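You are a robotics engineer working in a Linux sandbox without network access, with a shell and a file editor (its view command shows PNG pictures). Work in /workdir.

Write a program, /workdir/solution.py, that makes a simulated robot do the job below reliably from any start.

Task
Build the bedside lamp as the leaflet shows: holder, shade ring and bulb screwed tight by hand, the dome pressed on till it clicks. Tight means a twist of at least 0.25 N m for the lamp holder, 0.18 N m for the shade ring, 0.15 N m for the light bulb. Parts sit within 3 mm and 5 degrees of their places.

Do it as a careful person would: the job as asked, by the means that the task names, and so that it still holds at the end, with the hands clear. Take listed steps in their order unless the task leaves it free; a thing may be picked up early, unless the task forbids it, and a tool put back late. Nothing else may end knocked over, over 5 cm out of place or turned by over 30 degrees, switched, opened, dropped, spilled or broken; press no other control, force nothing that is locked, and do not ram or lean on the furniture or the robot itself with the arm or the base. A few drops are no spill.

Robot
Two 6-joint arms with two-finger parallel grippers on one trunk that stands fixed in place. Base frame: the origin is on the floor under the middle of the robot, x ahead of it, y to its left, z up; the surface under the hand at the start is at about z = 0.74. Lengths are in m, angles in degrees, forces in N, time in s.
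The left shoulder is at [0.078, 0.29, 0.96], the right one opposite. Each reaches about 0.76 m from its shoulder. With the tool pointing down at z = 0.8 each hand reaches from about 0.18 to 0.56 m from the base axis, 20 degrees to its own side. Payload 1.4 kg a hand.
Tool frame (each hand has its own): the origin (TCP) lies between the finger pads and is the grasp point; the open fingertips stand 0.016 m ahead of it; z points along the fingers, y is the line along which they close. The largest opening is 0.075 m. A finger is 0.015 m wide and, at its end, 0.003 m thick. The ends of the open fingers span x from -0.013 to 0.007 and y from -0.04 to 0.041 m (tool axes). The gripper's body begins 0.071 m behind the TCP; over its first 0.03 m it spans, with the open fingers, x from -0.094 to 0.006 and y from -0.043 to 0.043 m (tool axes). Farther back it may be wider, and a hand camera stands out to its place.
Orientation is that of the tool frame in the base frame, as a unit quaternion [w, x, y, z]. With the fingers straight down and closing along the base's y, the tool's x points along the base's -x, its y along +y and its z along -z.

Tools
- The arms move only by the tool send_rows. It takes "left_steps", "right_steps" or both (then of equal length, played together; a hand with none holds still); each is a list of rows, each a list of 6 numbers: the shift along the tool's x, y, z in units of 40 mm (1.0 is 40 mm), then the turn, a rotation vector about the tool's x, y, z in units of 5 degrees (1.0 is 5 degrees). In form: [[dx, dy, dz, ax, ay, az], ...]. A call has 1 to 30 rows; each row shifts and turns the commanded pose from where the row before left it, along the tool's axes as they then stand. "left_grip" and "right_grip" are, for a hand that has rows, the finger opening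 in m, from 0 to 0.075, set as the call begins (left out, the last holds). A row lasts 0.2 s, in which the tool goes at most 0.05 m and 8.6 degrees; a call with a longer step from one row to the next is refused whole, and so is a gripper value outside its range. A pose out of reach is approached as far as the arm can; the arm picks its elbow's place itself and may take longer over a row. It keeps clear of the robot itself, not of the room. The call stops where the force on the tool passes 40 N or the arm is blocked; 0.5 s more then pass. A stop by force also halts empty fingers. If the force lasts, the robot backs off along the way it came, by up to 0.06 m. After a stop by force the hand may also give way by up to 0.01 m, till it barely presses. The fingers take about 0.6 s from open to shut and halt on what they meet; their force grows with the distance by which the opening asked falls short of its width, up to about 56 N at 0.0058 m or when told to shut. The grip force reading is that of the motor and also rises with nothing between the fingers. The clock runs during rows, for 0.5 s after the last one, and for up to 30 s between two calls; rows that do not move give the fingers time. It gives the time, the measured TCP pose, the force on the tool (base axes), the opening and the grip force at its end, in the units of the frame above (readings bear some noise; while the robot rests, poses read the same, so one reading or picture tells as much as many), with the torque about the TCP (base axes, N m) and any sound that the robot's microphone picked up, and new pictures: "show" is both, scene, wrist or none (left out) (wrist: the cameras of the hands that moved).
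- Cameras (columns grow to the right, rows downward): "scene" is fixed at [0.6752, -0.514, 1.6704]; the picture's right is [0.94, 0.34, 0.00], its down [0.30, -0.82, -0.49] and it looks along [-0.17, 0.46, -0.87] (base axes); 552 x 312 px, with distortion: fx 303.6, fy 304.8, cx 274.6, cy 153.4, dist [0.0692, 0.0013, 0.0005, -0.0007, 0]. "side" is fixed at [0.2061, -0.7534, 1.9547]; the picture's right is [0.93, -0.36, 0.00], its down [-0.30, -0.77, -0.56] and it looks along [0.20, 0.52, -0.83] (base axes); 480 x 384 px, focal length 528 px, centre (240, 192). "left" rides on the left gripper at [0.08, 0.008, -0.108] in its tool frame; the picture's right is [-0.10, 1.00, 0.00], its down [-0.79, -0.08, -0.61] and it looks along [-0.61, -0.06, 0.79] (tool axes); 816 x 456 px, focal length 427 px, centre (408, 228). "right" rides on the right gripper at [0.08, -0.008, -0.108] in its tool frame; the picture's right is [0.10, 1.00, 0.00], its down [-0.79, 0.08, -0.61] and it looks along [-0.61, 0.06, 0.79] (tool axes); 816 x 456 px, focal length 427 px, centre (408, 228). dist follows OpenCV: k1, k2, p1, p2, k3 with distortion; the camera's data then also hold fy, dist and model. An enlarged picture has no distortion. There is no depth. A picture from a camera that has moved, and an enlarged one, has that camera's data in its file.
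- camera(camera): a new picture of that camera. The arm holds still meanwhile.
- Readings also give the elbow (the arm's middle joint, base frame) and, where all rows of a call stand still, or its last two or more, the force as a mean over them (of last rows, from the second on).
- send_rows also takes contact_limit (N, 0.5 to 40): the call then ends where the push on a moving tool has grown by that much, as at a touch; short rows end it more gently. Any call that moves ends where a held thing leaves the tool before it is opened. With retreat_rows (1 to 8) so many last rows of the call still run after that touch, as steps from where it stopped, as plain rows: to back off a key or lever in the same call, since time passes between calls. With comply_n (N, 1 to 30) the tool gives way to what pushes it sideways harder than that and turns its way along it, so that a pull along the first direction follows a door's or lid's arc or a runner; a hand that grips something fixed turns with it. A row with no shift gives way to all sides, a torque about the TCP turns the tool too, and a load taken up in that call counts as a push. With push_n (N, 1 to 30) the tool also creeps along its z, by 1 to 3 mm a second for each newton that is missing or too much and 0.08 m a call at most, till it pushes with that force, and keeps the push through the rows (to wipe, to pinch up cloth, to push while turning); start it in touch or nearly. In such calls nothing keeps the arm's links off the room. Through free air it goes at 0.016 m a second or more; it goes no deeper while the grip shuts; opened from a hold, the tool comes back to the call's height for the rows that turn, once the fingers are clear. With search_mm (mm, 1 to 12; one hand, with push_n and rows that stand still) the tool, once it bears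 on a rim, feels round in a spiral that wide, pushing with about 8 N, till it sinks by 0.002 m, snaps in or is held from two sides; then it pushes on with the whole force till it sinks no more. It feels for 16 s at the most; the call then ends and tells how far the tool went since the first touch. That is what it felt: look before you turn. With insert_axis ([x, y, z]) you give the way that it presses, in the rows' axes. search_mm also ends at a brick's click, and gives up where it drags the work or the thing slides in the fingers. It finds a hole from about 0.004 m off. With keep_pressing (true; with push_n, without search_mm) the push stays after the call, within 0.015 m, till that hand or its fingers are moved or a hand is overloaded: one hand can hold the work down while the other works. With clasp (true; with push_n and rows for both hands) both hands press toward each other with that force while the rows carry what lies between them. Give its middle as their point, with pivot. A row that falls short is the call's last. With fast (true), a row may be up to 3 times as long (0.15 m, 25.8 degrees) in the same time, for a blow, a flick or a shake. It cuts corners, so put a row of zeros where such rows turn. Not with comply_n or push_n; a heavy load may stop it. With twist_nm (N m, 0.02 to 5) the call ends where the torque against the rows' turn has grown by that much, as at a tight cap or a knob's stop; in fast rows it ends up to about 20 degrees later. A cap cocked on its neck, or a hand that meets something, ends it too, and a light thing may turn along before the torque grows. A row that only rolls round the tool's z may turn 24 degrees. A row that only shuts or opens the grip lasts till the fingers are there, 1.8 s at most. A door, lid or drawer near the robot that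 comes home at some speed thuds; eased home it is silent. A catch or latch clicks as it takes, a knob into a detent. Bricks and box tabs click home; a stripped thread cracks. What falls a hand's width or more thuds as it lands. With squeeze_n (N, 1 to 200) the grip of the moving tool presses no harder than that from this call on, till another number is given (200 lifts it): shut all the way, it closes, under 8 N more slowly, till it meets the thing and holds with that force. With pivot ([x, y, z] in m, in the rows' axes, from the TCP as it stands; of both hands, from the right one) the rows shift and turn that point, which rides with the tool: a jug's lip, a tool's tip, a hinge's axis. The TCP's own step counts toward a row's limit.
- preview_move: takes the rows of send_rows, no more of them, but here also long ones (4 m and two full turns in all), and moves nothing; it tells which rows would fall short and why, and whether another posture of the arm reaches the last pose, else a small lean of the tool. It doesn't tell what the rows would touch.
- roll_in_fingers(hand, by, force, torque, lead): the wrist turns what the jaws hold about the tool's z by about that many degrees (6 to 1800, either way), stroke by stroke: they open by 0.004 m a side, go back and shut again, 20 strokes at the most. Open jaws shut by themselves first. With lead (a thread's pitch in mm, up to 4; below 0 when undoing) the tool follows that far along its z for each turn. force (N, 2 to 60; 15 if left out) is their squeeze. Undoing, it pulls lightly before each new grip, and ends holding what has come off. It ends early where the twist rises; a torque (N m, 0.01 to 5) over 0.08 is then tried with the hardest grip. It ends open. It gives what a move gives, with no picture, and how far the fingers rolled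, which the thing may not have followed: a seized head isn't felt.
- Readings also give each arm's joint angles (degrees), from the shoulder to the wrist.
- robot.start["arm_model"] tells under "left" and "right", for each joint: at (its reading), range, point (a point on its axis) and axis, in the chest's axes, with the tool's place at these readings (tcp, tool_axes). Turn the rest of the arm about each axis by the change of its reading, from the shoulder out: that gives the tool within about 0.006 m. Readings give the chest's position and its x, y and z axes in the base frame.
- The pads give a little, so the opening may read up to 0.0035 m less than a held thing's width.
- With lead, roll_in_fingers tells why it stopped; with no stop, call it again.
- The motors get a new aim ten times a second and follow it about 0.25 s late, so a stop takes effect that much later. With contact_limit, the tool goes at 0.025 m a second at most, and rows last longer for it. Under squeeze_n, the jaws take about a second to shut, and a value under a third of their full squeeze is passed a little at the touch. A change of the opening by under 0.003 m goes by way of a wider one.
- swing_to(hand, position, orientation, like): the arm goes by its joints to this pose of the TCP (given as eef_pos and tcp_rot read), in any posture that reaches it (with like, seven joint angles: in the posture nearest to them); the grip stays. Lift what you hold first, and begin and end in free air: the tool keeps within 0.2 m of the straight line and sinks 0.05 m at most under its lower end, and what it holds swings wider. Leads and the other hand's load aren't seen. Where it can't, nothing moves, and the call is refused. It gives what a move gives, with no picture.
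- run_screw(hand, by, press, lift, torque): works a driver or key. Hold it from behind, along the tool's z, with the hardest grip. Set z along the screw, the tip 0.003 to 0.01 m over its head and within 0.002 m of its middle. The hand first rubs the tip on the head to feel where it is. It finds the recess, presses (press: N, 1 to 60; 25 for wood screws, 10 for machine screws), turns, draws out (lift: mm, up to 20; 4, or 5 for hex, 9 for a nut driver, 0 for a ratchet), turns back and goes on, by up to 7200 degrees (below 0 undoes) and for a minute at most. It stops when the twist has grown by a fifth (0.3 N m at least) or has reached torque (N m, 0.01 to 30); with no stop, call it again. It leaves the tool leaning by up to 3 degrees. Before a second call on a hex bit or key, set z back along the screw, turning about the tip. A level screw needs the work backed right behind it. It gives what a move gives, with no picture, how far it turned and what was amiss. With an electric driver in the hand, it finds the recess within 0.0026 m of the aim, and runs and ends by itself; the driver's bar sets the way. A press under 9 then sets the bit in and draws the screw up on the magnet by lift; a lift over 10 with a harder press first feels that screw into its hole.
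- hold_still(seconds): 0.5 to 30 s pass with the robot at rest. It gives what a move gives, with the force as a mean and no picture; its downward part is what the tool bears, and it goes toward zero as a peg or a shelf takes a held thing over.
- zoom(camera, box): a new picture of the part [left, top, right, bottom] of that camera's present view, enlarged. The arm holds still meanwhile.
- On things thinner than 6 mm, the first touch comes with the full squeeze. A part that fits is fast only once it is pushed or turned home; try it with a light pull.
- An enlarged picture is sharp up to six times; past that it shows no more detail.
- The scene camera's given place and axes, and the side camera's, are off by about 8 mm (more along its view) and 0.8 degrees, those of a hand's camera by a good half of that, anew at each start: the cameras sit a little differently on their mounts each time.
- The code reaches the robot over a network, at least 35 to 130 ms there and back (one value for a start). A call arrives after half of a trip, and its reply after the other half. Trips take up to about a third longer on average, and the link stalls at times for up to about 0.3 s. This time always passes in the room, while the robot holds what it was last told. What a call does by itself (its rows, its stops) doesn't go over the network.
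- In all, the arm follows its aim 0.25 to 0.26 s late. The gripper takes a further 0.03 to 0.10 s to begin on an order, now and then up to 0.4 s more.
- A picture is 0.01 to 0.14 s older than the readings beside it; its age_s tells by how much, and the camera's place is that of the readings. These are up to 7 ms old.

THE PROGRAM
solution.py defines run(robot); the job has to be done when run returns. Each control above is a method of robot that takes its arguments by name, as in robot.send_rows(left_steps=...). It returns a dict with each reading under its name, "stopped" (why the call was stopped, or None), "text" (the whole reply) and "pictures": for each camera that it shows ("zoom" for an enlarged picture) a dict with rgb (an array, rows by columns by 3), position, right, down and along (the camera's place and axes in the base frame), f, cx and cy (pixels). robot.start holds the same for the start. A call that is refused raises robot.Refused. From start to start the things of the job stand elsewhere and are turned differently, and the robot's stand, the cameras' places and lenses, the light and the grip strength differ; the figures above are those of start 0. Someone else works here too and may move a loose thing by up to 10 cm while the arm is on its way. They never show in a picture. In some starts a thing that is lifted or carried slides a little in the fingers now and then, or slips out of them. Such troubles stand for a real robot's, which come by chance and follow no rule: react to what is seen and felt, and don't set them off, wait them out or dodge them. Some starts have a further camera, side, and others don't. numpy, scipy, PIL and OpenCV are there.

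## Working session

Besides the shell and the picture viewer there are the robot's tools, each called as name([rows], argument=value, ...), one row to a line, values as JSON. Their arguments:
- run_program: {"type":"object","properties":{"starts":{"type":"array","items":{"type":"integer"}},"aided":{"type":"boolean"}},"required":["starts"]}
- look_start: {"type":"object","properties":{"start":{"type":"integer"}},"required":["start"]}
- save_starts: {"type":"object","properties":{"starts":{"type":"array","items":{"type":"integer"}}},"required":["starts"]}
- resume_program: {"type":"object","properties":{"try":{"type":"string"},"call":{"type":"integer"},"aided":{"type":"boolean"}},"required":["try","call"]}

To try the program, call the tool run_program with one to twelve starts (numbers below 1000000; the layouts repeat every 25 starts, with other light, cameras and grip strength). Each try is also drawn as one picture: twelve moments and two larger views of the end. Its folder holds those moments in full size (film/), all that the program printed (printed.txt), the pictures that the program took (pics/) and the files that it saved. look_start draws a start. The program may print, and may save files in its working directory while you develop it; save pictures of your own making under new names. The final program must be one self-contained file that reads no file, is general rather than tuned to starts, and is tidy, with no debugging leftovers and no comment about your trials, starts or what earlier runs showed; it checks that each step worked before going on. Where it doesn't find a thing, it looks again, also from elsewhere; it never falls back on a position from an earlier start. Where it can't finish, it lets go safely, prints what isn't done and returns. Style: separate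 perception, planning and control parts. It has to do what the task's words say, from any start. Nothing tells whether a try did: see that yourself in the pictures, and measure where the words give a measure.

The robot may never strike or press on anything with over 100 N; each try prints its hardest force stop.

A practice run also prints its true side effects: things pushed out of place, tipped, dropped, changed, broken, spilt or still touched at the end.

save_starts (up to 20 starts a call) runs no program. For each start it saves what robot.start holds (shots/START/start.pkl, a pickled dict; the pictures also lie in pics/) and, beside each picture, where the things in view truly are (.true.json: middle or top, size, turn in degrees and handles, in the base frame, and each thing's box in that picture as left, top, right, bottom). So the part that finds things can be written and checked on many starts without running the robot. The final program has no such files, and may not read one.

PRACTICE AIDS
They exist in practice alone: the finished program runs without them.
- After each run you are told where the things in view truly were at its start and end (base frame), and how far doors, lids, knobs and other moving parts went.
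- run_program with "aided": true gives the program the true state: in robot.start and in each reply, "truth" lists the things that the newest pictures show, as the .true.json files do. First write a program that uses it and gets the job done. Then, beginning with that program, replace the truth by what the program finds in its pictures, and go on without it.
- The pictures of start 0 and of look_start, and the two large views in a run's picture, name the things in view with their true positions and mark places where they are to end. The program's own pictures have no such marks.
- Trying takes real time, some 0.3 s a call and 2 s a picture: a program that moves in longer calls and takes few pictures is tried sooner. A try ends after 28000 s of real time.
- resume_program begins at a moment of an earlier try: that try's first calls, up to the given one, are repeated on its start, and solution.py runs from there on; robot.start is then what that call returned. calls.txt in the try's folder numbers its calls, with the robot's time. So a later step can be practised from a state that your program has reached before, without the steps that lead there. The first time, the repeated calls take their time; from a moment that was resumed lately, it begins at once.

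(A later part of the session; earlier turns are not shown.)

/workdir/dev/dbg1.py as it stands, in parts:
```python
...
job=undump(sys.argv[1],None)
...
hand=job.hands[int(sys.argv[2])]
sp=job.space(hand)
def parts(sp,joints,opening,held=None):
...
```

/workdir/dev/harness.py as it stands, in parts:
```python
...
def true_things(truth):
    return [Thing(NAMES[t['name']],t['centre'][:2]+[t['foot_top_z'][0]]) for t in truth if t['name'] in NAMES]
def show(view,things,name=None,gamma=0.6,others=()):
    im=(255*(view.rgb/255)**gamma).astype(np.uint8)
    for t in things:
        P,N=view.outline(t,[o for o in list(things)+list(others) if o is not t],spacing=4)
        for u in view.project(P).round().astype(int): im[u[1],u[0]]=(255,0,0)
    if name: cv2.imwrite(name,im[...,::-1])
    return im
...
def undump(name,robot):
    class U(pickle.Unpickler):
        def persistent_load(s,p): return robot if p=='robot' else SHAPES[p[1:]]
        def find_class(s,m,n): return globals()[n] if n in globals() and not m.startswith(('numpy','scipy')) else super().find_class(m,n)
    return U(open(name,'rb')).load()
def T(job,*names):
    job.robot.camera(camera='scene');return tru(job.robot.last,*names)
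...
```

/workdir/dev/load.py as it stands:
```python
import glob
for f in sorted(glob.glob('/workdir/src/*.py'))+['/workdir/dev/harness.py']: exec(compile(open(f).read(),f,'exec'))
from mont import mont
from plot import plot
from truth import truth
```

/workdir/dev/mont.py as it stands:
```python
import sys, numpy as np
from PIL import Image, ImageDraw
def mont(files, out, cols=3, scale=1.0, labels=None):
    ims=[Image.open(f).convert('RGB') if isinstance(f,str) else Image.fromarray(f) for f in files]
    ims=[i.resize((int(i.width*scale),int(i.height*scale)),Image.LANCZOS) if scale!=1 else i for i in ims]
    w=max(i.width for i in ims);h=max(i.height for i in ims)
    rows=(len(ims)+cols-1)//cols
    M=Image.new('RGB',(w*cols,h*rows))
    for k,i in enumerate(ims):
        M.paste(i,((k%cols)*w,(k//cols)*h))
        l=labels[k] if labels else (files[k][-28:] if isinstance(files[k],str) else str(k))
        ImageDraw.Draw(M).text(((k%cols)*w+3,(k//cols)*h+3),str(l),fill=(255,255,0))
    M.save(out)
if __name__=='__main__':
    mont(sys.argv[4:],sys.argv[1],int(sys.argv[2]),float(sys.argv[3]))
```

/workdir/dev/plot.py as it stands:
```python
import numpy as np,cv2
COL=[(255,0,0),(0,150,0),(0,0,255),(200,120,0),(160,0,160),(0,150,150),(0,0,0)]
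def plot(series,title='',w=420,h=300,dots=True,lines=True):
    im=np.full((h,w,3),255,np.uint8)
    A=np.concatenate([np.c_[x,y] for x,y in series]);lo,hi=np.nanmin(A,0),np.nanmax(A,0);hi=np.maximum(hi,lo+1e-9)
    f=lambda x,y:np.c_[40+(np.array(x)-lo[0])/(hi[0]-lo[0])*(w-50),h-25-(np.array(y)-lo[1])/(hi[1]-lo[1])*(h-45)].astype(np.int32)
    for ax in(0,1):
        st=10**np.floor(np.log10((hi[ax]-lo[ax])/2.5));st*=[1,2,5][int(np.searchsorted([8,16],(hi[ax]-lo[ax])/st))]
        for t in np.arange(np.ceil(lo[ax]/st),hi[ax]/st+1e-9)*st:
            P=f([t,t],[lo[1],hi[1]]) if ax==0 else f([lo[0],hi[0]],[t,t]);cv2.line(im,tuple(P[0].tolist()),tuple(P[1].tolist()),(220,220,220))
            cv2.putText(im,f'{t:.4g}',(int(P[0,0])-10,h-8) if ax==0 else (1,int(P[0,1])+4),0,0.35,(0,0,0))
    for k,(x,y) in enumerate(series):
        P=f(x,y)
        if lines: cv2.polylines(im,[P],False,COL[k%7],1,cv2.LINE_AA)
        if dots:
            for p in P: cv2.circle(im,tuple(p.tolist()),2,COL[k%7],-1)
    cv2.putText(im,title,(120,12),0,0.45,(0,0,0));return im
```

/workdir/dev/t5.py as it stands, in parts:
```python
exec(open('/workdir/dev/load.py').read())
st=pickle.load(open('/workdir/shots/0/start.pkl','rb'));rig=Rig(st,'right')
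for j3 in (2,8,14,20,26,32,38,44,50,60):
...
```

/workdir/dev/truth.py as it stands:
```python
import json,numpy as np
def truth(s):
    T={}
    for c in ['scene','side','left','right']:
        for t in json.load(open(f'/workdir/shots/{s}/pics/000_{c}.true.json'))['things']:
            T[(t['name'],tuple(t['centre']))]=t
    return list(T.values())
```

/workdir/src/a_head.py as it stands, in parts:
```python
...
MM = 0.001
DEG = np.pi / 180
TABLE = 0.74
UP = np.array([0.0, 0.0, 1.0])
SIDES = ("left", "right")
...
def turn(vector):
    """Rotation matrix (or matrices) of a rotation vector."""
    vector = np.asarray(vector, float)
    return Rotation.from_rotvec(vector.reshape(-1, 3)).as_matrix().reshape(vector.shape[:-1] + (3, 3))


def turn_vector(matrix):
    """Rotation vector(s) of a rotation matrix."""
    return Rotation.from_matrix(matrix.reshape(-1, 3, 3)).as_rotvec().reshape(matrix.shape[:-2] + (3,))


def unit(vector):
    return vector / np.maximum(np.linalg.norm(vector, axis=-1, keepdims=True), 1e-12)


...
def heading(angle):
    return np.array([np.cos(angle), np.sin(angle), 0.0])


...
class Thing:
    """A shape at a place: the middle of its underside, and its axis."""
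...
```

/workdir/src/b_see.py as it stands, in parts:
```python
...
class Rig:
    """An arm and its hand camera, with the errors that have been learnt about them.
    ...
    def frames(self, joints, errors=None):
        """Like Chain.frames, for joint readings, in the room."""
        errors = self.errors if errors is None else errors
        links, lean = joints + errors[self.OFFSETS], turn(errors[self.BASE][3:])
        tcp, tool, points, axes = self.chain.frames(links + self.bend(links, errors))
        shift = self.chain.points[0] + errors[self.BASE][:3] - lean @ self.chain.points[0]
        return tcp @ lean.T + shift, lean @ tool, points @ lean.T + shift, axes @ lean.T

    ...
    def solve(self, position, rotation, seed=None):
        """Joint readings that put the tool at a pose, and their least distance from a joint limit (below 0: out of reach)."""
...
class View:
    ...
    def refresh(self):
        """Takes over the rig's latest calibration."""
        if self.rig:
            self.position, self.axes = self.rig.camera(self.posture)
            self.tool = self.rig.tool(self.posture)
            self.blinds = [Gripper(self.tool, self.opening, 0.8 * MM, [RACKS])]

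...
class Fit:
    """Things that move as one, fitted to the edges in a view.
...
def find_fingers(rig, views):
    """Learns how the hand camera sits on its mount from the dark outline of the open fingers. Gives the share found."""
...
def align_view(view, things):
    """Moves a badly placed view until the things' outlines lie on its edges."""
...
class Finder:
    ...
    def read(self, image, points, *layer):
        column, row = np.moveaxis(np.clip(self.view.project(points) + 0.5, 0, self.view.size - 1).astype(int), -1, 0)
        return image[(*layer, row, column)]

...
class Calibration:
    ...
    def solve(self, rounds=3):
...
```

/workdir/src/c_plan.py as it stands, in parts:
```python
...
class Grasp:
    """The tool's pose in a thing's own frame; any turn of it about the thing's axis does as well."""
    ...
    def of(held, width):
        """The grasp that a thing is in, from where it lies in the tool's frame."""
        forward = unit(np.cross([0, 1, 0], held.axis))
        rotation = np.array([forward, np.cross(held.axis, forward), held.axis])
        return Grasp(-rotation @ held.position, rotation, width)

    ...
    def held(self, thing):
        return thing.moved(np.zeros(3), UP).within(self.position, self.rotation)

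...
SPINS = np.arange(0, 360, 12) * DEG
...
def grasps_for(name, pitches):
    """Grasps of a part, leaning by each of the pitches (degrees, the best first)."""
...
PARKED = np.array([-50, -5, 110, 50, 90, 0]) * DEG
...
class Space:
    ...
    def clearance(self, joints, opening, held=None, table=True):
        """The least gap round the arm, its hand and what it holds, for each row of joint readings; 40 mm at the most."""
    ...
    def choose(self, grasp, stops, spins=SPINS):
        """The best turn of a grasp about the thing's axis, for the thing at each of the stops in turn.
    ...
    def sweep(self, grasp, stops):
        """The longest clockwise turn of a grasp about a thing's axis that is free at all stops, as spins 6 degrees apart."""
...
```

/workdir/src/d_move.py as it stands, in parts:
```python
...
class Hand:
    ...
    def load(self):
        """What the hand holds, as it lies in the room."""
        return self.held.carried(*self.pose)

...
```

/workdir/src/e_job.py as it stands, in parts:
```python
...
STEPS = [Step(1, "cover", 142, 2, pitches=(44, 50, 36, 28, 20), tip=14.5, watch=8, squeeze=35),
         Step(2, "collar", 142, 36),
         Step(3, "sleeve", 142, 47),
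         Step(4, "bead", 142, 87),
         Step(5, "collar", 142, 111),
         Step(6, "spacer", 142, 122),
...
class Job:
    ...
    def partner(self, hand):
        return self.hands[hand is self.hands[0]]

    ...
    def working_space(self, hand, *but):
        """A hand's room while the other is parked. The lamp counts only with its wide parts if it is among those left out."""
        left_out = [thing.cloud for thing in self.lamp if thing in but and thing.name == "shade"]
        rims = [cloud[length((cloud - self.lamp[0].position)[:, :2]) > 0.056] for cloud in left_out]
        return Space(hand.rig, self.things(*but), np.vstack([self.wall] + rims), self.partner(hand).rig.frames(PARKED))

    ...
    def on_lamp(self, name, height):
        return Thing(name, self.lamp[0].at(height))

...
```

```bash
cd /workdir; cat >> dev/dbg1.py <<'E'
start=hand.joints;goal=PARKED
if hand.held is not None:
    step=[s for s in STEPS if s.name==hand.held.name][0]
    grasp, stops, space = Grasp.of(hand.held, hand.grasp.width), job.stops(step), job.working_space(hand, *job.lamp)
    spins = space.sweep(grasp, stops) if step.twist else SPINS
    goal = space.choose(grasp, stops, spins[:2] if step.twist else spins)[2][0]
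    job.partner(hand).joints=job.partner(hand).joints
print('goal',goal/DEG,parts(sp,goal,hand.opening,hand.held))
for q in np.linspace(start,goal,14): print((q/DEG).round(),(hand.rig.frames(q)[0]*1000).round(),parts(sp,q,hand.opening,hand.held))
for joints in (start,goal):
  tcp, tool = hand.rig.frames(joints)[:2];back = unit((hand.rig.base - tcp) * [1, 1, 0])
  for up, inward, tip in ((0.05, 0, 0), (0.1, 0, 0), (0.05, 0.08, 0), (0.12, 0.1, 0), (0.1, 0.03, 20), (0.17, 0.05, 25), (0.25, 0.1, 40)):
    via, room = hand.rig.solve(tcp + UP * up + back * inward, turn(np.cross(UP, back) * tip * DEG) @ tool, joints)
    print(up,inward,tip,(via/DEG).round(),round(room/DEG),[round(x*1000) for x in sp.clearance(np.linspace(joints,via,8),hand.opening,hand.held)])
E
OMP_NUM_THREADS=1 python dev/dbg1.py runs/038_start1/job1.pkl 0 | tail -29;OMP_NUM_THREADS=1 python dev/dbg1.py runs/038_start1/job2.pkl 0| tail -29; OMP_NUM_THREADS=1 python dev/dbg1.py runs/038_start0/job1.pkl 1| tail -29
```

```text
goal [-50.  -5. 110.  50.  90.   0.] {}
[ 23.   1. 148. -14.  88.   2.] [368. 158. 842.] {'cam': 27, 'fing': 18}
[ 18.   1. 145.  -9.  88.   2.] [383. 189. 849.] {'cam': 32, 'fing': 5}
[ 12.   0. 142.  -4.  88.   2.] [393. 221. 857.] {'fing': 37}
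[  7.  -0. 139.   1.  88.   1.] [400. 255. 866.] {}
[  1.  -1. 136.   6.  89.   1.] [403. 289. 876.] {}
[ -5.  -1. 133.  10.  89.   1.] [401. 324. 886.] {}
[-10.  -2. 130.  15.  89.   1.] [395. 357. 896.] {}
[-16.  -2. 127.  20.  89.   1.] [385. 390. 907.] {}
[-22.  -3. 125.  25.  89.   1.] [371. 421. 918.] {}
[-27.  -3. 122.  30.  89.   1.] [353. 450. 930.] {}
[-33.  -4. 119.  35.  90.   0.] [332. 476. 942.] {}
[-39.  -4. 116.  40.  90.   0.] [307. 499. 954.] {}
[-44.  -5. 113.  45.  90.   0.] [281. 519. 967.] {}
[-50.  -5. 110.  50.  90.   0.] [252. 534. 980.] {}
0.05 0 0 [ 23.  -7. 142.   1.  88.   2.] 33 [18, 18, 18, 18, 18, 18, 18, 18]
0.1 0 0 [ 23. -13. 133.  14.  88.   2.] 42 [18, 18, 18, 18, 14, 11, 23, 36]
0.05 0.08 0 [ 23. -30. 156.   9.  88.   2.] 19 [18, 17, 13, 7, 12, 16, 20, 24]
0.12 0.1 0 [ 23. -40. 143.  32.  88.   1.] 32 [18, 18, 21, 34, 40, 40, 36, 14]
0.1 0.03 20 [ 23. -32. 159. -12.  88.   2.] 16 [18, 18, 18, 18, 17, 15, 19, 22]
0.17 0.05 25 [ 23. -47. 151.   5.  87.   2.] 24 [18, 18, 18, 31, 40, 40, 40, 40]
0.25 0.1 40 [ 22. -68. 148.  15.  86.   2.] 20 [18, 18, 29, 40, 40, 40, 40, 40]
0.05 0 0 [-50.  -4.  98.  61.  90.   0.] 27 [40, 40, 40, 40, 40, 40, 40, 40]
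0.1 0 0 [-50.  -1.  83.  73.  90.   0.] 15 [40, 40, 40, 40, 40, 40, 40, 40]
0.05 0.08 0 [-49. -21. 111.  65.  90.   1.] 23 [40, 40, 40, 40, 40, 40, 40, 40]
0.12 0.1 0 [-49. -19.  93.  82.  90.   1.] 6 [40, 40, 40, 40, 40, 40, 40, 40]
0.1 0.03 20 [-49. -26. 110.  51.  91.   0.] 37 [40, 40, 40, 40, 40, 40, 40, 40]
0.17 0.05 25 [-49. -27.  96.  61.  91.   0.] 27 [40, 40, 40, 40, 40, 40, 40, 40]
0.25 0.1 40 [-45. -37.  87.  65.  94.   1.] 23 [40, 40, 40, 40, 40, 40, 40, 40]
goal [-50.  -5. 110.  50.  90.   0.] {}
[ 69. -25. 120.  65. 116.  53.] [ 172.  113. 1004.] {'palm_o': 38}
[ 60. -24. 120.  64. 114.  49.] [ 200.  126. 1003.] {'palm_o': 29, 'wrist_o': 38}
[ 51. -22. 119.  63. 112.  45.] [ 226.  144. 1002.] {'palm': 35, 'palm_o': 16, 'wrist_o': 26, 'fing': 23}
[ 42. -21. 118.  61. 110.  41.] [ 251.  165. 1001.] {'palm_o': -7, 'wrist_o': 12, 'cam_o': 38, 'fing': 33}
[ 33. -19. 117.  60. 108.  37.] [ 273.  191. 1000.] {'palm_o': 12, 'wrist_o': 18, 'fing': 39}
[ 23. -18. 116.  59. 106.  33.] [292. 222. 999.] {}
[ 14. -16. 116.  58. 104.  29.] [307. 255. 997.] {}
[  5. -14. 115.  57. 102.  25.] [318. 292. 995.] {}
[ -4. -13. 114.  56. 100.  20.] [323. 331. 993.] {}
[-13. -11. 113.  55.  98.  16.] [322. 373. 991.] {}
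[-22. -10. 112.  53.  96.  12.] [315. 414. 989.] {}
[-32.  -8. 112.  52.  94.   8.] [301. 456. 986.] {}
[-41.  -7. 111.  51.  92.   4.] [280. 496. 983.] {}
[-50.  -5. 110.  50.  90.   0.] [253. 534. 980.] {}
0.05 0 0 [ 69. -23. 107.  75. 116.  53.] 13 [38, 33, 29, 25, 21, 17, 14, 10]
0.1 0 0 [ 69. -19.  92.  86. 116.  53.] 2 [38, 28, 20, 11, 3, 4, 16, 27]
0.05 0.08 0 [ 77. -37. 113.  88. 118.  62.] 0 [38, 40, 40, 40, 40, 40, 40, 40]
0.12 0.1 0 [ 81. -31.  90.  96. 119.  65.] -57 [38, 30, 22, 22, 40, 40, 40, 40]
0.1 0.03 20 [ 78. -40. 109.  74. 124.  59.] 14 [38, 30, 21, 18, 40, 40, 40, 40]
0.17 0.05 25 [ 85. -37.  90.  89. 130.  65.] -1 [38, 24, 18, 40, 40, 40, 40, 40]
0.25 0.1 40 [146.   5.  -6.  95. 172. 128.] -57 [38, 35, -6, -2, 4, 26, 28, 40]
0.05 0 0 [-50.  -4.  98.  61.  90.   0.] 27 [40, 40, 40, 40, 40, 40, 40, 40]
0.1 0 0 [-50.  -1.  83.  73.  90.   0.] 15 [40, 40, 40, 40, 40, 40, 40, 40]
0.05 0.08 0 [-49. -21. 111.  65.  90.   1.] 23 [40, 40, 40, 40, 40, 40, 40, 40]
0.12 0.1 0 [-49. -20.  93.  82.  90.   1.] 6 [40, 40, 40, 40, 40, 40, 40, 40]
0.1 0.03 20 [-49. -26. 110.  51.  91.   0.] 37 [40, 40, 40, 40, 40, 40, 40, 40]
0.17 0.05 25 [-48. -27.  96.  61.  91.   0.] 27 [40, 40, 40, 40, 40, 40, 40, 40]
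0.25 0.1 40 [-45. -37.  87.  65.  94.   1.] 23 [40, 40, 40, 40, 40, 40, 40, 40]
goal [ 24.2  39.7  58.6  73.   50.8 -74. ] {'fing': 20, 'held': 28}
[ 12.  58.  64.  65.  51. -97.] [ 508. -123.  793.] {'palm': 13, 'wrist': 28, 'cam': 39, 'fing': 10, 'held': 18}
[ 13.  56.  64.  65.  51. -96.] [ 508. -116.  806.] {'wristballs': 35, 'palm': 3, 'wrist': 33, 'fing': 5, 'held': 27}
[ 14.  55.  64.  66.  51. -94.] [ 507. -109.  818.] {'wristballs': 31, 'palm': 3, 'wrist': 37, 'fing': 0, 'held': 39}
[ 15.  54.  63.  67.  51. -92.] [ 505. -101.  831.] {'wristballs': 29, 'palm': 8, 'fing': -3, 'held': 34}
[ 16.  52.  63.  67.  51. -90.] [503. -94. 844.] {'wristballs': 30, 'palm': 13, 'fing': -5, 'held': 25}
[ 17.  51.  62.  68.  51. -88.] [501. -87. 857.] {'wristballs': 34, 'palm': 18, 'fing': -5, 'held': 17}
[ 18.  49.  62.  69.  51. -87.] [498. -80. 869.] {'palm': 23, 'fing': -5, 'held': 9}
[ 19.  48.  61.  69.  51. -85.] [494. -73. 882.] {'palm': 28, 'fing': -8, 'held': 2}
[ 20.  47.  61.  70.  51. -83.] [490. -66. 895.] {'palm': 33, 'fing': -7, 'held': -7}
[ 21.  45.  60.  70.  51. -81.] [486. -59. 908.] {'palm': 38, 'fing': -3, 'held': -7}
[ 21.  44.  60.  71.  51. -79.] [481. -52. 921.] {'fing': 0, 'held': -7}
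[ 22.  42.  59.  72.  51. -78.] [476. -46. 933.] {'fing': 4, 'held': 2}
[ 23.  41.  59.  72.  51. -76.] [470. -40. 946.] {'fing': 11, 'held': 15}
[ 24.  40.  59.  73.  51. -74.] [464. -34. 959.] {'fing': 20, 'held': 28}
0.05 0 0 [ 12.  54.  59.  73.  51. -98.] 15 [10, 10, 8, 10, 14, 14, 15, 16]
0.1 0 0 [ 12.  53.  50.  84.  51. -98.] 4 [10, 9, 14, 15, 17, 18, 19, 14]
0.05 0.08 0 [  10.   36.   92.   61.   51. -100.] 18 [10, 11, 8, 14, 17, 18, 22, 22]
0.12 0.1 0 [  10.   27.   89.   73.   51. -101.] 15 [10, 10, 19, 21, 23, 26, 29, 35]
0.1 0.03 20 [  10.   27.   96.   45.   47. -100.] 18 [10, 8, 17, 19, 20, 21, 19, 15]
0.17 0.05 25 [   9.   16.   97.   51.   46. -101.] 17 [10, 15, 21, 22, 14, 10, 10, 21]
0.25 0.1 40 [   6.   -6.  109.   48.   41. -103.] 15 [10, 20, 21, 14, 19, 40, 40, 40]
0.05 0 0 [ 24.  44.  40.  88.  51. -74.] 0 [20, 26, 31, 37, 40, 40, 40, 40]
0.1 0 0 [ 24.  52.  13.  98.  51. -74.] -57 [20, 31, 40, 40, 40, 40, 40, 40]
0.05 0.08 0 [ 22.  21.  76.  76.  51. -76.] 12 [20, 27, 30, 33, 37, 40, 40, 40]
0.12 0.1 0 [ 22.  21.  60.  93.  50. -77.] -5 [20, 34, 40, 40, 40, 40, 40, 40]
0.1 0.03 20 [ 22.  15.  78.  59.  47. -75.] 29 [20, 31, 40, 40, 40, 40, 40, 40]
0.17 0.05 25 [ 21.  11.  70.  67.  46. -75.] 21 [20, 39, 40, 40, 40, 40, 40, 40]
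0.25 0.1 40 [ 17.  -5.  76.  62.  41. -76.] 26 [20, 40, 40, 40, 40, 40, 40, 40]
```

```bash
cd /workdir; ls runs/038_start3/ | head -40; cat > dev/surv.py <<'E'
exec(open('/workdir/dev/load.py').read())
import sys,glob,json
def load_survey(folder):
    s=int(folder.rstrip('/').split('start')[-1])
    fs=sorted(glob.glob(folder+'/v*_stock.pkl'));n0=int(fs[0].split('/v')[-1][:3]);fs=[f for k,f in enumerate(fs) if int(f.split('/v')[-1][:3])==n0+k]
    scene,loose=undump(sorted(glob.glob(folder+'/v*_scene.pkl'))[-1],None)
    views=[undump(f,None)[0] for f in fs]
    for v in views+[scene]: v.image=cv2.GaussianBlur(v.rgb.astype(np.float32), (0, 0), 0.7) + 12
    start=pickle.load(open(f'/workdir/shots/{s%25 if s>39 else s}/start.pkl','rb'))
    Ts=true_things(json.load(open(glob.glob(f'/workdir/shots/{s%25 if s>39 else s}/pics/*scene.true.json')[0])))
    return scene,loose,views,start,Ts
def errs(things,Ts): return ' '.join('%s%s'%(t.name,min(((t.position-u.position)[:2] for u in Ts if u.name==t.name),key=length,default=t.position)*1000) for t in things)
if __name__=='__main__':
    scene,loose,views,start,Ts=load_survey(sys.argv[1])
    print(errs(loose,Ts));print(scene.position)
    ims=[]
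    for side in SIDES:
        rig=Rig(start,side);vs=[v for v in views if v.rig.side==side]
        for v in vs: v.rig=rig
        find_fingers(rig,vs)
        for k,v in enumerate(vs):
            v.refresh();a0=v.axes;p0=v.position
            show(v,loose,f'/tmp/s_{side}{k}a.png')
            align_view(v,loose);print(side,k,turn_vector(a0.T@v.axes)/DEG,(v.position-p0)*1000,[(t.name[:4],round(f.support,2)) for t in loose for f in [Fit(v,[t],3*MM,[u for u in loose if u is not t])] if f.count>25])
            show(v,loose,f'/tmp/s_{side}{k}b.png')
E
OMP_NUM_THREADS=1 python dev/surv.py runs/038_start3 | sed 's/np.float64//g'; rm -f view/a.png; python dev/mont.py view/a.png 2 0.7 /tmp/s_left0a.png /tmp/s_left0b.png /tmp/s_left1a.png /tmp/s_left1b.png
```

```text
calls.txt
film
film.png
job1.pkl
job2.pkl
job3.pkl
job4.pkl
job5.pkl
log.txt
pics
printed.txt
solution.py
v001_scene.jpg
v001_scene.pkl
v002_stock.jpg
v002_stock.pkl
v003_stock.jpg
v003_stock.pkl
v004_stock.jpg
v004_stock.pkl
v005_stock.jpg
v005_stock.pkl
v006_stock.jpg
v006_stock.pkl
v007_stock.jpg
v007_stock.pkl
v008_stock.jpg
v008_stock.pkl
v009_stock.jpg
v009_stock.pkl
v010_stock.jpg
v010_stock.pkl
v011_stock.jpg
v011_stock.pkl
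v012_stock.jpg
v012_stock.pkl
v013_stock.jpg
v013_stock.pkl
v014_foot_near.jpg
v014_foot_near.pklTraceback (most recent call last):
  File "/workdir/dev/surv.py", line 14, in <module>
    scene,loose,views,start,Ts=load_survey(sys.argv[1])
                               ~~~~~~~~~~~^^^^^^^^^^^^^
  File "/workdir/dev/surv.py", line 10, in load_survey
    Ts=true_things(json.load(open(glob.glob(f'/workdir/shots/{s%25 if s>39 else s}/pics/*scene.true.json')[0])))
  File "/workdir/dev/harness.py", line 7, in true_things
    return [Thing(NAMES[t['name']],t['centre'][:2]+[t['foot_top_z'][0]]) for t in truth if t['name'] in NAMES]
                                                                                           ~^^^^^^^^
TypeError: string indices must be integers, not 'str'
Traceback (most recent call last):
  File "/workdir/dev/mont.py", line 15, in <module>
    mont(sys.argv[4:],sys.argv[1],int(sys.argv[2]),float(sys.argv[3]))
    ~~~~^^^^^^^^^^^^^^^^^^^^^^^^^^^^^^^^^^^^^^^^^^^^^^^^^^^^^^^^^^^^^^
  File "/workdir/dev/mont.py", line 4, in mont
    ims=[Image.open(f).convert('RGB') if isinstance(f,str) else Image.fromarray(f) for f in files]
         ~~~~~~~~~~^^^
FileNotFoundError: [Errno 2] No such file or directory: '/tmp/s_left0a.png'
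```

View /workdir/view/a.png

```text
The path /workdir/view/a.png does not exist. Please provide a valid path.
```

```bash
cd /workdir; cat dev/truth.py; head -c 600 shots/3/pics/*scene.true.json; ls shots/3/pics
```

```text
import json,numpy as np
def truth(s):
    T={}
    for c in ['scene','side','left','right']:
        for t in json.load(open(f'/workdir/shots/{s}/pics/000_{c}.true.json'))['things']:
            T[(t['name'],tuple(t['centre']))]=t
    return list(T.values())
{"time_s": 0.0, "things": [{"name": "lamp foot", "centre": [0.528, -0.125, 0.811], "size": [0.116, 0.116, 0.142], "yaw": 144.0, "tilt": 0, "foot_top_z": [0.74, 0.882], "box": [321, 98, 358, 148]}, {"name": "foot cover", "centre": [0.33, -0.024, 0.757], "size": [0.125, 0.125, 0.034], "yaw": 19.0, "tilt": 0, "foot_top_z": [0.74, 0.774], "box": [251, 119, 290, 147]}, {"name": "brass collar", "centre": [0.51, 0.252, 0.745], "size": [0.03, 0.03, 0.011], "yaw": 152.0, "tilt": 0, "foot_top_z": [0.74, 0.751], "box": [279, 80, 283, 85]}, {"name": "wooden sleeve", "centre": [0.325, 0.221, 0.76], "size":000_left.json
000_left.png
000_left.true.json
000_right.json
000_right.png
000_right.true.json
000_scene.json
000_scene.png
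000_scene.true.json
000_side.json
000_side.png
000_side.true.json
```

```bash
cd /workdir; sed -i "s|    Ts=true_things(json.load.*|    Ts=true_things(truth(s%25))|" dev/surv.py; OMP_NUM_THREADS=1 python dev/surv.py runs/038_start3 | sed 's/np.float64//g'; rm -f view/a.png; python dev/mont.py view/a.png 2 0.7 /tmp/s_left0a.png /tmp/s_left0b.png /tmp/s_left1a.png /tmp/s_left1b.png
```

```text
spacer[27.4 31.7] bulb[16.9 23.8] stand[16.3 20.1] holder[19.7 21.4] collar[25.4 38.9] collar[33.7 45.2] sleeve[26.5 45.1] ring[18.  19.2] bead[29.9 40.1] foot[25.5 24. ] dome[15.8 17.5] cover[20.8 27.4]
[-0.  -0.8  1.4]
left 0 [ 2.5  0.5 -2.6] [18.8 11.4 -4.1] [('spac', (0.32)), ('bulb', (0.84)), ('stan', (0.99)), ('coll', (0.1)), ('coll', (0.15)), ('slee', (0.07)), ('bead', (0.15)), ('foot', (0.16)), ('cove', (0.54))]
left 1 [ 5.1  5.3 -3.7] [-4.2 -1.9  9.1] [('spac', (0.39)), ('coll', (0.1)), ('bead', (0.53)), ('cove', (0.52))]
left 2 [2.9 7.  1.8] [14.1 -2.  13.5] [('hold', (0.47)), ('coll', (0.48)), ('slee', (0.34)), ('ring', (0.29)), ('cove', (0.62))]
left 3 [ 3.4  2.6 -1.9] [ 4.2 25.5  2.9] [('spac', (0.85)), ('bulb', (0.74)), ('stan', (0.98)), ('hold', (0.9)), ('ring', (0.9)), ('foot', (0.63)), ('dome', (0.46)), ('cove', (0.71))]
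left 4 [ 2.2  6.3 -0.4] [1.5 6.1 1. ] [('spac', (0.06)), ('bulb', (0.2)), ('stan', (0.24)), ('coll', (0.23)), ('coll', (0.62)), ('bead', (0.39)), ('foot', (0.57)), ('cove', (0.42))]
left 5 [ 3.2  2.4 -1.4] [11.5 20.5  6.6] [('spac', (0.81)), ('hold', (0.03)), ('coll', (0.35)), ('coll', (0.47)), ('slee', (0.23)), ('ring', (0.03)), ('bead', (0.27)), ('foot', (0.84)), ('cove', (0.75))]
right 0 [-1.9  0.8 -1.7] [11.9  8.4  6.9] [('bulb', (0.76)), ('stan', (0.95)), ('hold', (0.74)), ('coll', (0.37)), ('coll', (0.52)), ('ring', (0.91)), ('bead', (0.58)), ('foot', (0.71)), ('dome', (0.72)), ('cove', (0.38))]
right 1 [-2.2 -1.  -3.5] [12.9 16.9  2.2] [('hold', (0.85)), ('foot', (0.6)), ('cove', (0.79))]
right 2 [-3.4  1.  -1.4] [ 7.1 17.   6.4] [('stan', (0.8)), ('hold', (0.81)), ('coll', (0.67)), ('coll', (0.4)), ('ring', (0.94)), ('bead', (0.61)), ('foot', (0.71)), ('cove', (0.45))]
right 3 [-4.2  0.1 -1.4] [12.3  5.6  0.7] [('spac', (0.75)), ('coll', (0.67)), ('coll', (0.72)), ('slee', (0.77)), ('bead', (0.56)), ('foot', (0.42)), ('cove', (0.79))]
right 4 [-6.7  1.9 -2.7] [ 2.3 -1.6 -6.3] [('spac', (0.54)), ('hold', (0.53)), ('coll', (0.42)), ('slee', (0.38)), ('foot', (0.48)), ('cove', (0.48))]
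right 5 [-2.6 -0.1 -2. ] [13.  11.7  8.5] [('hold', (0.71)), ('ring', (0.91)), ('foot', (0.81)), ('cove', (0.53))]
```

View /workdir/view/a.png

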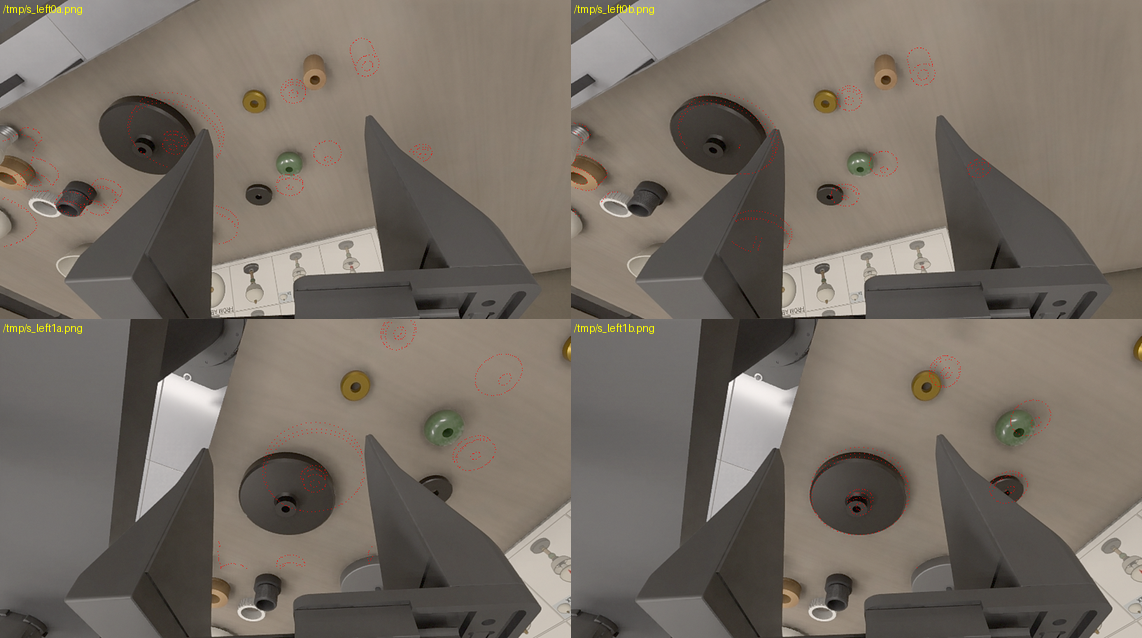

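```bash
cd /workdir; cat > dev/site.py <<'E'
exec(open('/workdir/dev/load.py').read())
start=pickle.load(open('/workdir/shots/0/start.pkl','rb'))
class R: pass
r=R();r.start=start
job=Job(r);hand=job.hands[1]
for Rr in np.arange(0.30,0.64,0.03):
    p=(hand.rig.base+heading(20*DEG)*Rr)*[1,1,0]+UP*TABLE
    job.lamp=[Thing('foot',p)];out=[]
    for step in STEPS:
        if step.number in (1,6,7,8,9,10,11):
            stops=job.stops(step);sp=job.working_space(hand,*job.lamp);res=[]
            for g,pt in zip(grasps_for(step.name,step.pitches),np.repeat(step.pitches,2 if step.name=='shade' else 1)):
                c=sp.choose(g,stops)
                if c: res.append((pt,len(sp.sweep(g,stops))*6 if step.twist else round(c[0],1)))
            out.append(step.name[:4]+' '+' '.join('%d:%s'%x for x in sorted(res)[::1 if step.twist else 2]))
        job.lamp.append(job.on_lamp(step.name,step.seat))
    print('R %.2f'%Rr);print('   '+'\n   '.join(out))
E
OMP_NUM_THREADS=1 python dev/site.py
```

```text
R 0.30
   cove 20:4.5 36:5.2 50:5.7
   spac 0:3.9 20:5.7 40:6.3 52:2.6
   hold 0:240 10:228 20:216 30:204 40:186 46:180 52:168 58:156
   shad 5:5.4 20:6.6 35:6.0 50:4.8
   ring 0:240 10:228 20:216 30:204 40:186 46:174 52:6 58:0
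   bulb 0:240 10:204 20:180 30:174 40:162 46:156 52:156 58:150
   dome 20:5.1 40:6.9 60:4.5
R 0.33
   cove 20:4.5 36:5.7 50:6.3
   spac 0:3.9 20:5.7 40:6.3 52:3.3
   hold 0:240 10:228 20:216 30:204 40:192 46:180 52:174 58:162
   shad 5:5.4 20:6.6 35:6.0 50:4.8
   ring 0:240 10:228 20:216 30:198 40:180 46:174 52:6 58:0
   bulb 0:60 10:186 20:174 30:168 40:162 46:162 52:156 58:150
   dome 20:5.1 40:6.9 60:4.5
R 0.36
   cove 20:4.5 36:5.7 50:6.3
   spac 0:3.9 20:5.7 40:6.3 52:3.3
   hold 0:240 10:228 20:216 30:204 40:192 46:180 52:174 58:168
   shad 5:5.4 20:6.6 35:6.0 50:4.8
   ring 0:240 10:228 20:210 30:192 40:180 46:174 52:6 58:0
   bulb 0:18 10:162 20:168 30:168 40:162 46:156 52:156 58:156
   dome 20:5.1 40:6.9 60:4.5
R 0.39
   cove 20:4.5 36:5.7 50:6.3
   spac 0:3.9 20:5.7 40:6.3 52:3.3
   hold 0:240 10:228 20:216 30:198 40:180 46:180 52:174 58:168
   shad 5:5.4 20:6.6 35:6.0 50:4.8
   ring 0:84 10:228 20:192 30:180 40:174 46:168 52:6 58:0
   bulb 0:0 10:126 20:156 30:156 40:156 46:156 52:156 58:156
   dome 20:4.5 40:6.9 60:4.5
R 0.42
   cove 20:4.5 36:5.7 50:6.3
   spac 0:3.0 20:5.7 40:6.3 52:3.3
   hold 0:84 10:228 20:198 30:186 40:180 46:174 52:168 58:162
   shad 5:5.4 20:6.6 35:6.0 50:4.8
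   ring 0:36 10:180 20:174 30:168 40:168 46:168 52:6 58:0
   bulb 10:30 20:138 30:150 40:156 46:156 52:156 58:150
   dome 20:3.3 40:6.9 60:4.5
R 0.45
   cove 20:4.5 36:5.7 50:6.3
   spac 0:2.3 20:5.7 40:6.3 52:3.3
   hold 0:30 10:180 20:174 30:174 40:168 46:168 52:162 58:162
   shad 5:5.3 20:6.6 35:6.0 50:4.8
   ring 0:0 10:102 20:156 30:156 40:156 46:156 52:6 58:0
   bulb 20:108 30:138 40:144 46:150 52:150 58:150
   dome 30:6.3 50:5.7
R 0.48
   cove 20:4.5 36:5.7 50:6.3
   spac 0:1.0 20:5.7 40:6.3 52:3.3
   hold 0:0 10:0 20:144 30:156 40:156 46:156 52:156 58:156
   shad 5:5.2 20:6.6 35:6.0 50:4.8
   ring 20:120 30:144 40:150 46:150 52:6 58:0
   bulb 20:60 30:120 40:138 46:144 52:144 58:144
   dome 30:5.3 50:5.7
R 0.51
   cove 20:3.9 36:5.7 50:6.3
   spac 20:5.7 40:6.3 52:3.3
   hold 20:84 30:132 40:144 46:150 52:150 58:150
   shad 5:5.2 20:6.6 35:6.0 50:4.8
   ring 20:0 30:120 40:138 46:144 52:6 58:0
   bulb 30:84 40:120 46:132 52:132 58:138
   dome 40:6.9 60:4.5
R 0.54
   cove 28:5.1 44:6.9
   spac 30:6.9 46:5.1 58:2.7
   hold 30:90 40:120 46:132 52:138 58:138
   shad 5:5.0 20:6.5 35:6.0 50:4.8
   ring 30:72 40:114 46:120 52:6 58:0
   bulb 40:90 46:108 52:120 58:126
   dome 40:5.5 60:4.5
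R 0.57
   cove 36:5.7 50:6.3
   spac 30:5.9 46:5.1 58:2.7
   hold 30:0 40:96 46:108 52:120 58:126
   shad 5:4.7 20:6.3 35:6.0 50:4.8
   ring 40:84 46:102 52:6 58:0
   bulb 40:54 46:84 52:102 58:114
   dome 50:5.7
R 0.60
   cove 36:3.6 50:6.3
   spac 40:6.3 52:3.3
   hold 40:60 46:84 52:102 58:108
   shad 5:4.3 20:5.9 35:5.9 50:4.8
   ring 40:36 46:72 52:6 58:0
   bulb 46:48 52:78 58:96
   dome 50:3.7
R 0.63
   cove 44:5.7
   spac 46:5.1 58:2.7
   hold 46:48 52:78 58:96
   shad 5:2.0 20:4.2 35:5.6 50:4.8
   ring 46:30 52:6 58:0
   bulb 52:42 58:72
   dome 60:4.5
```

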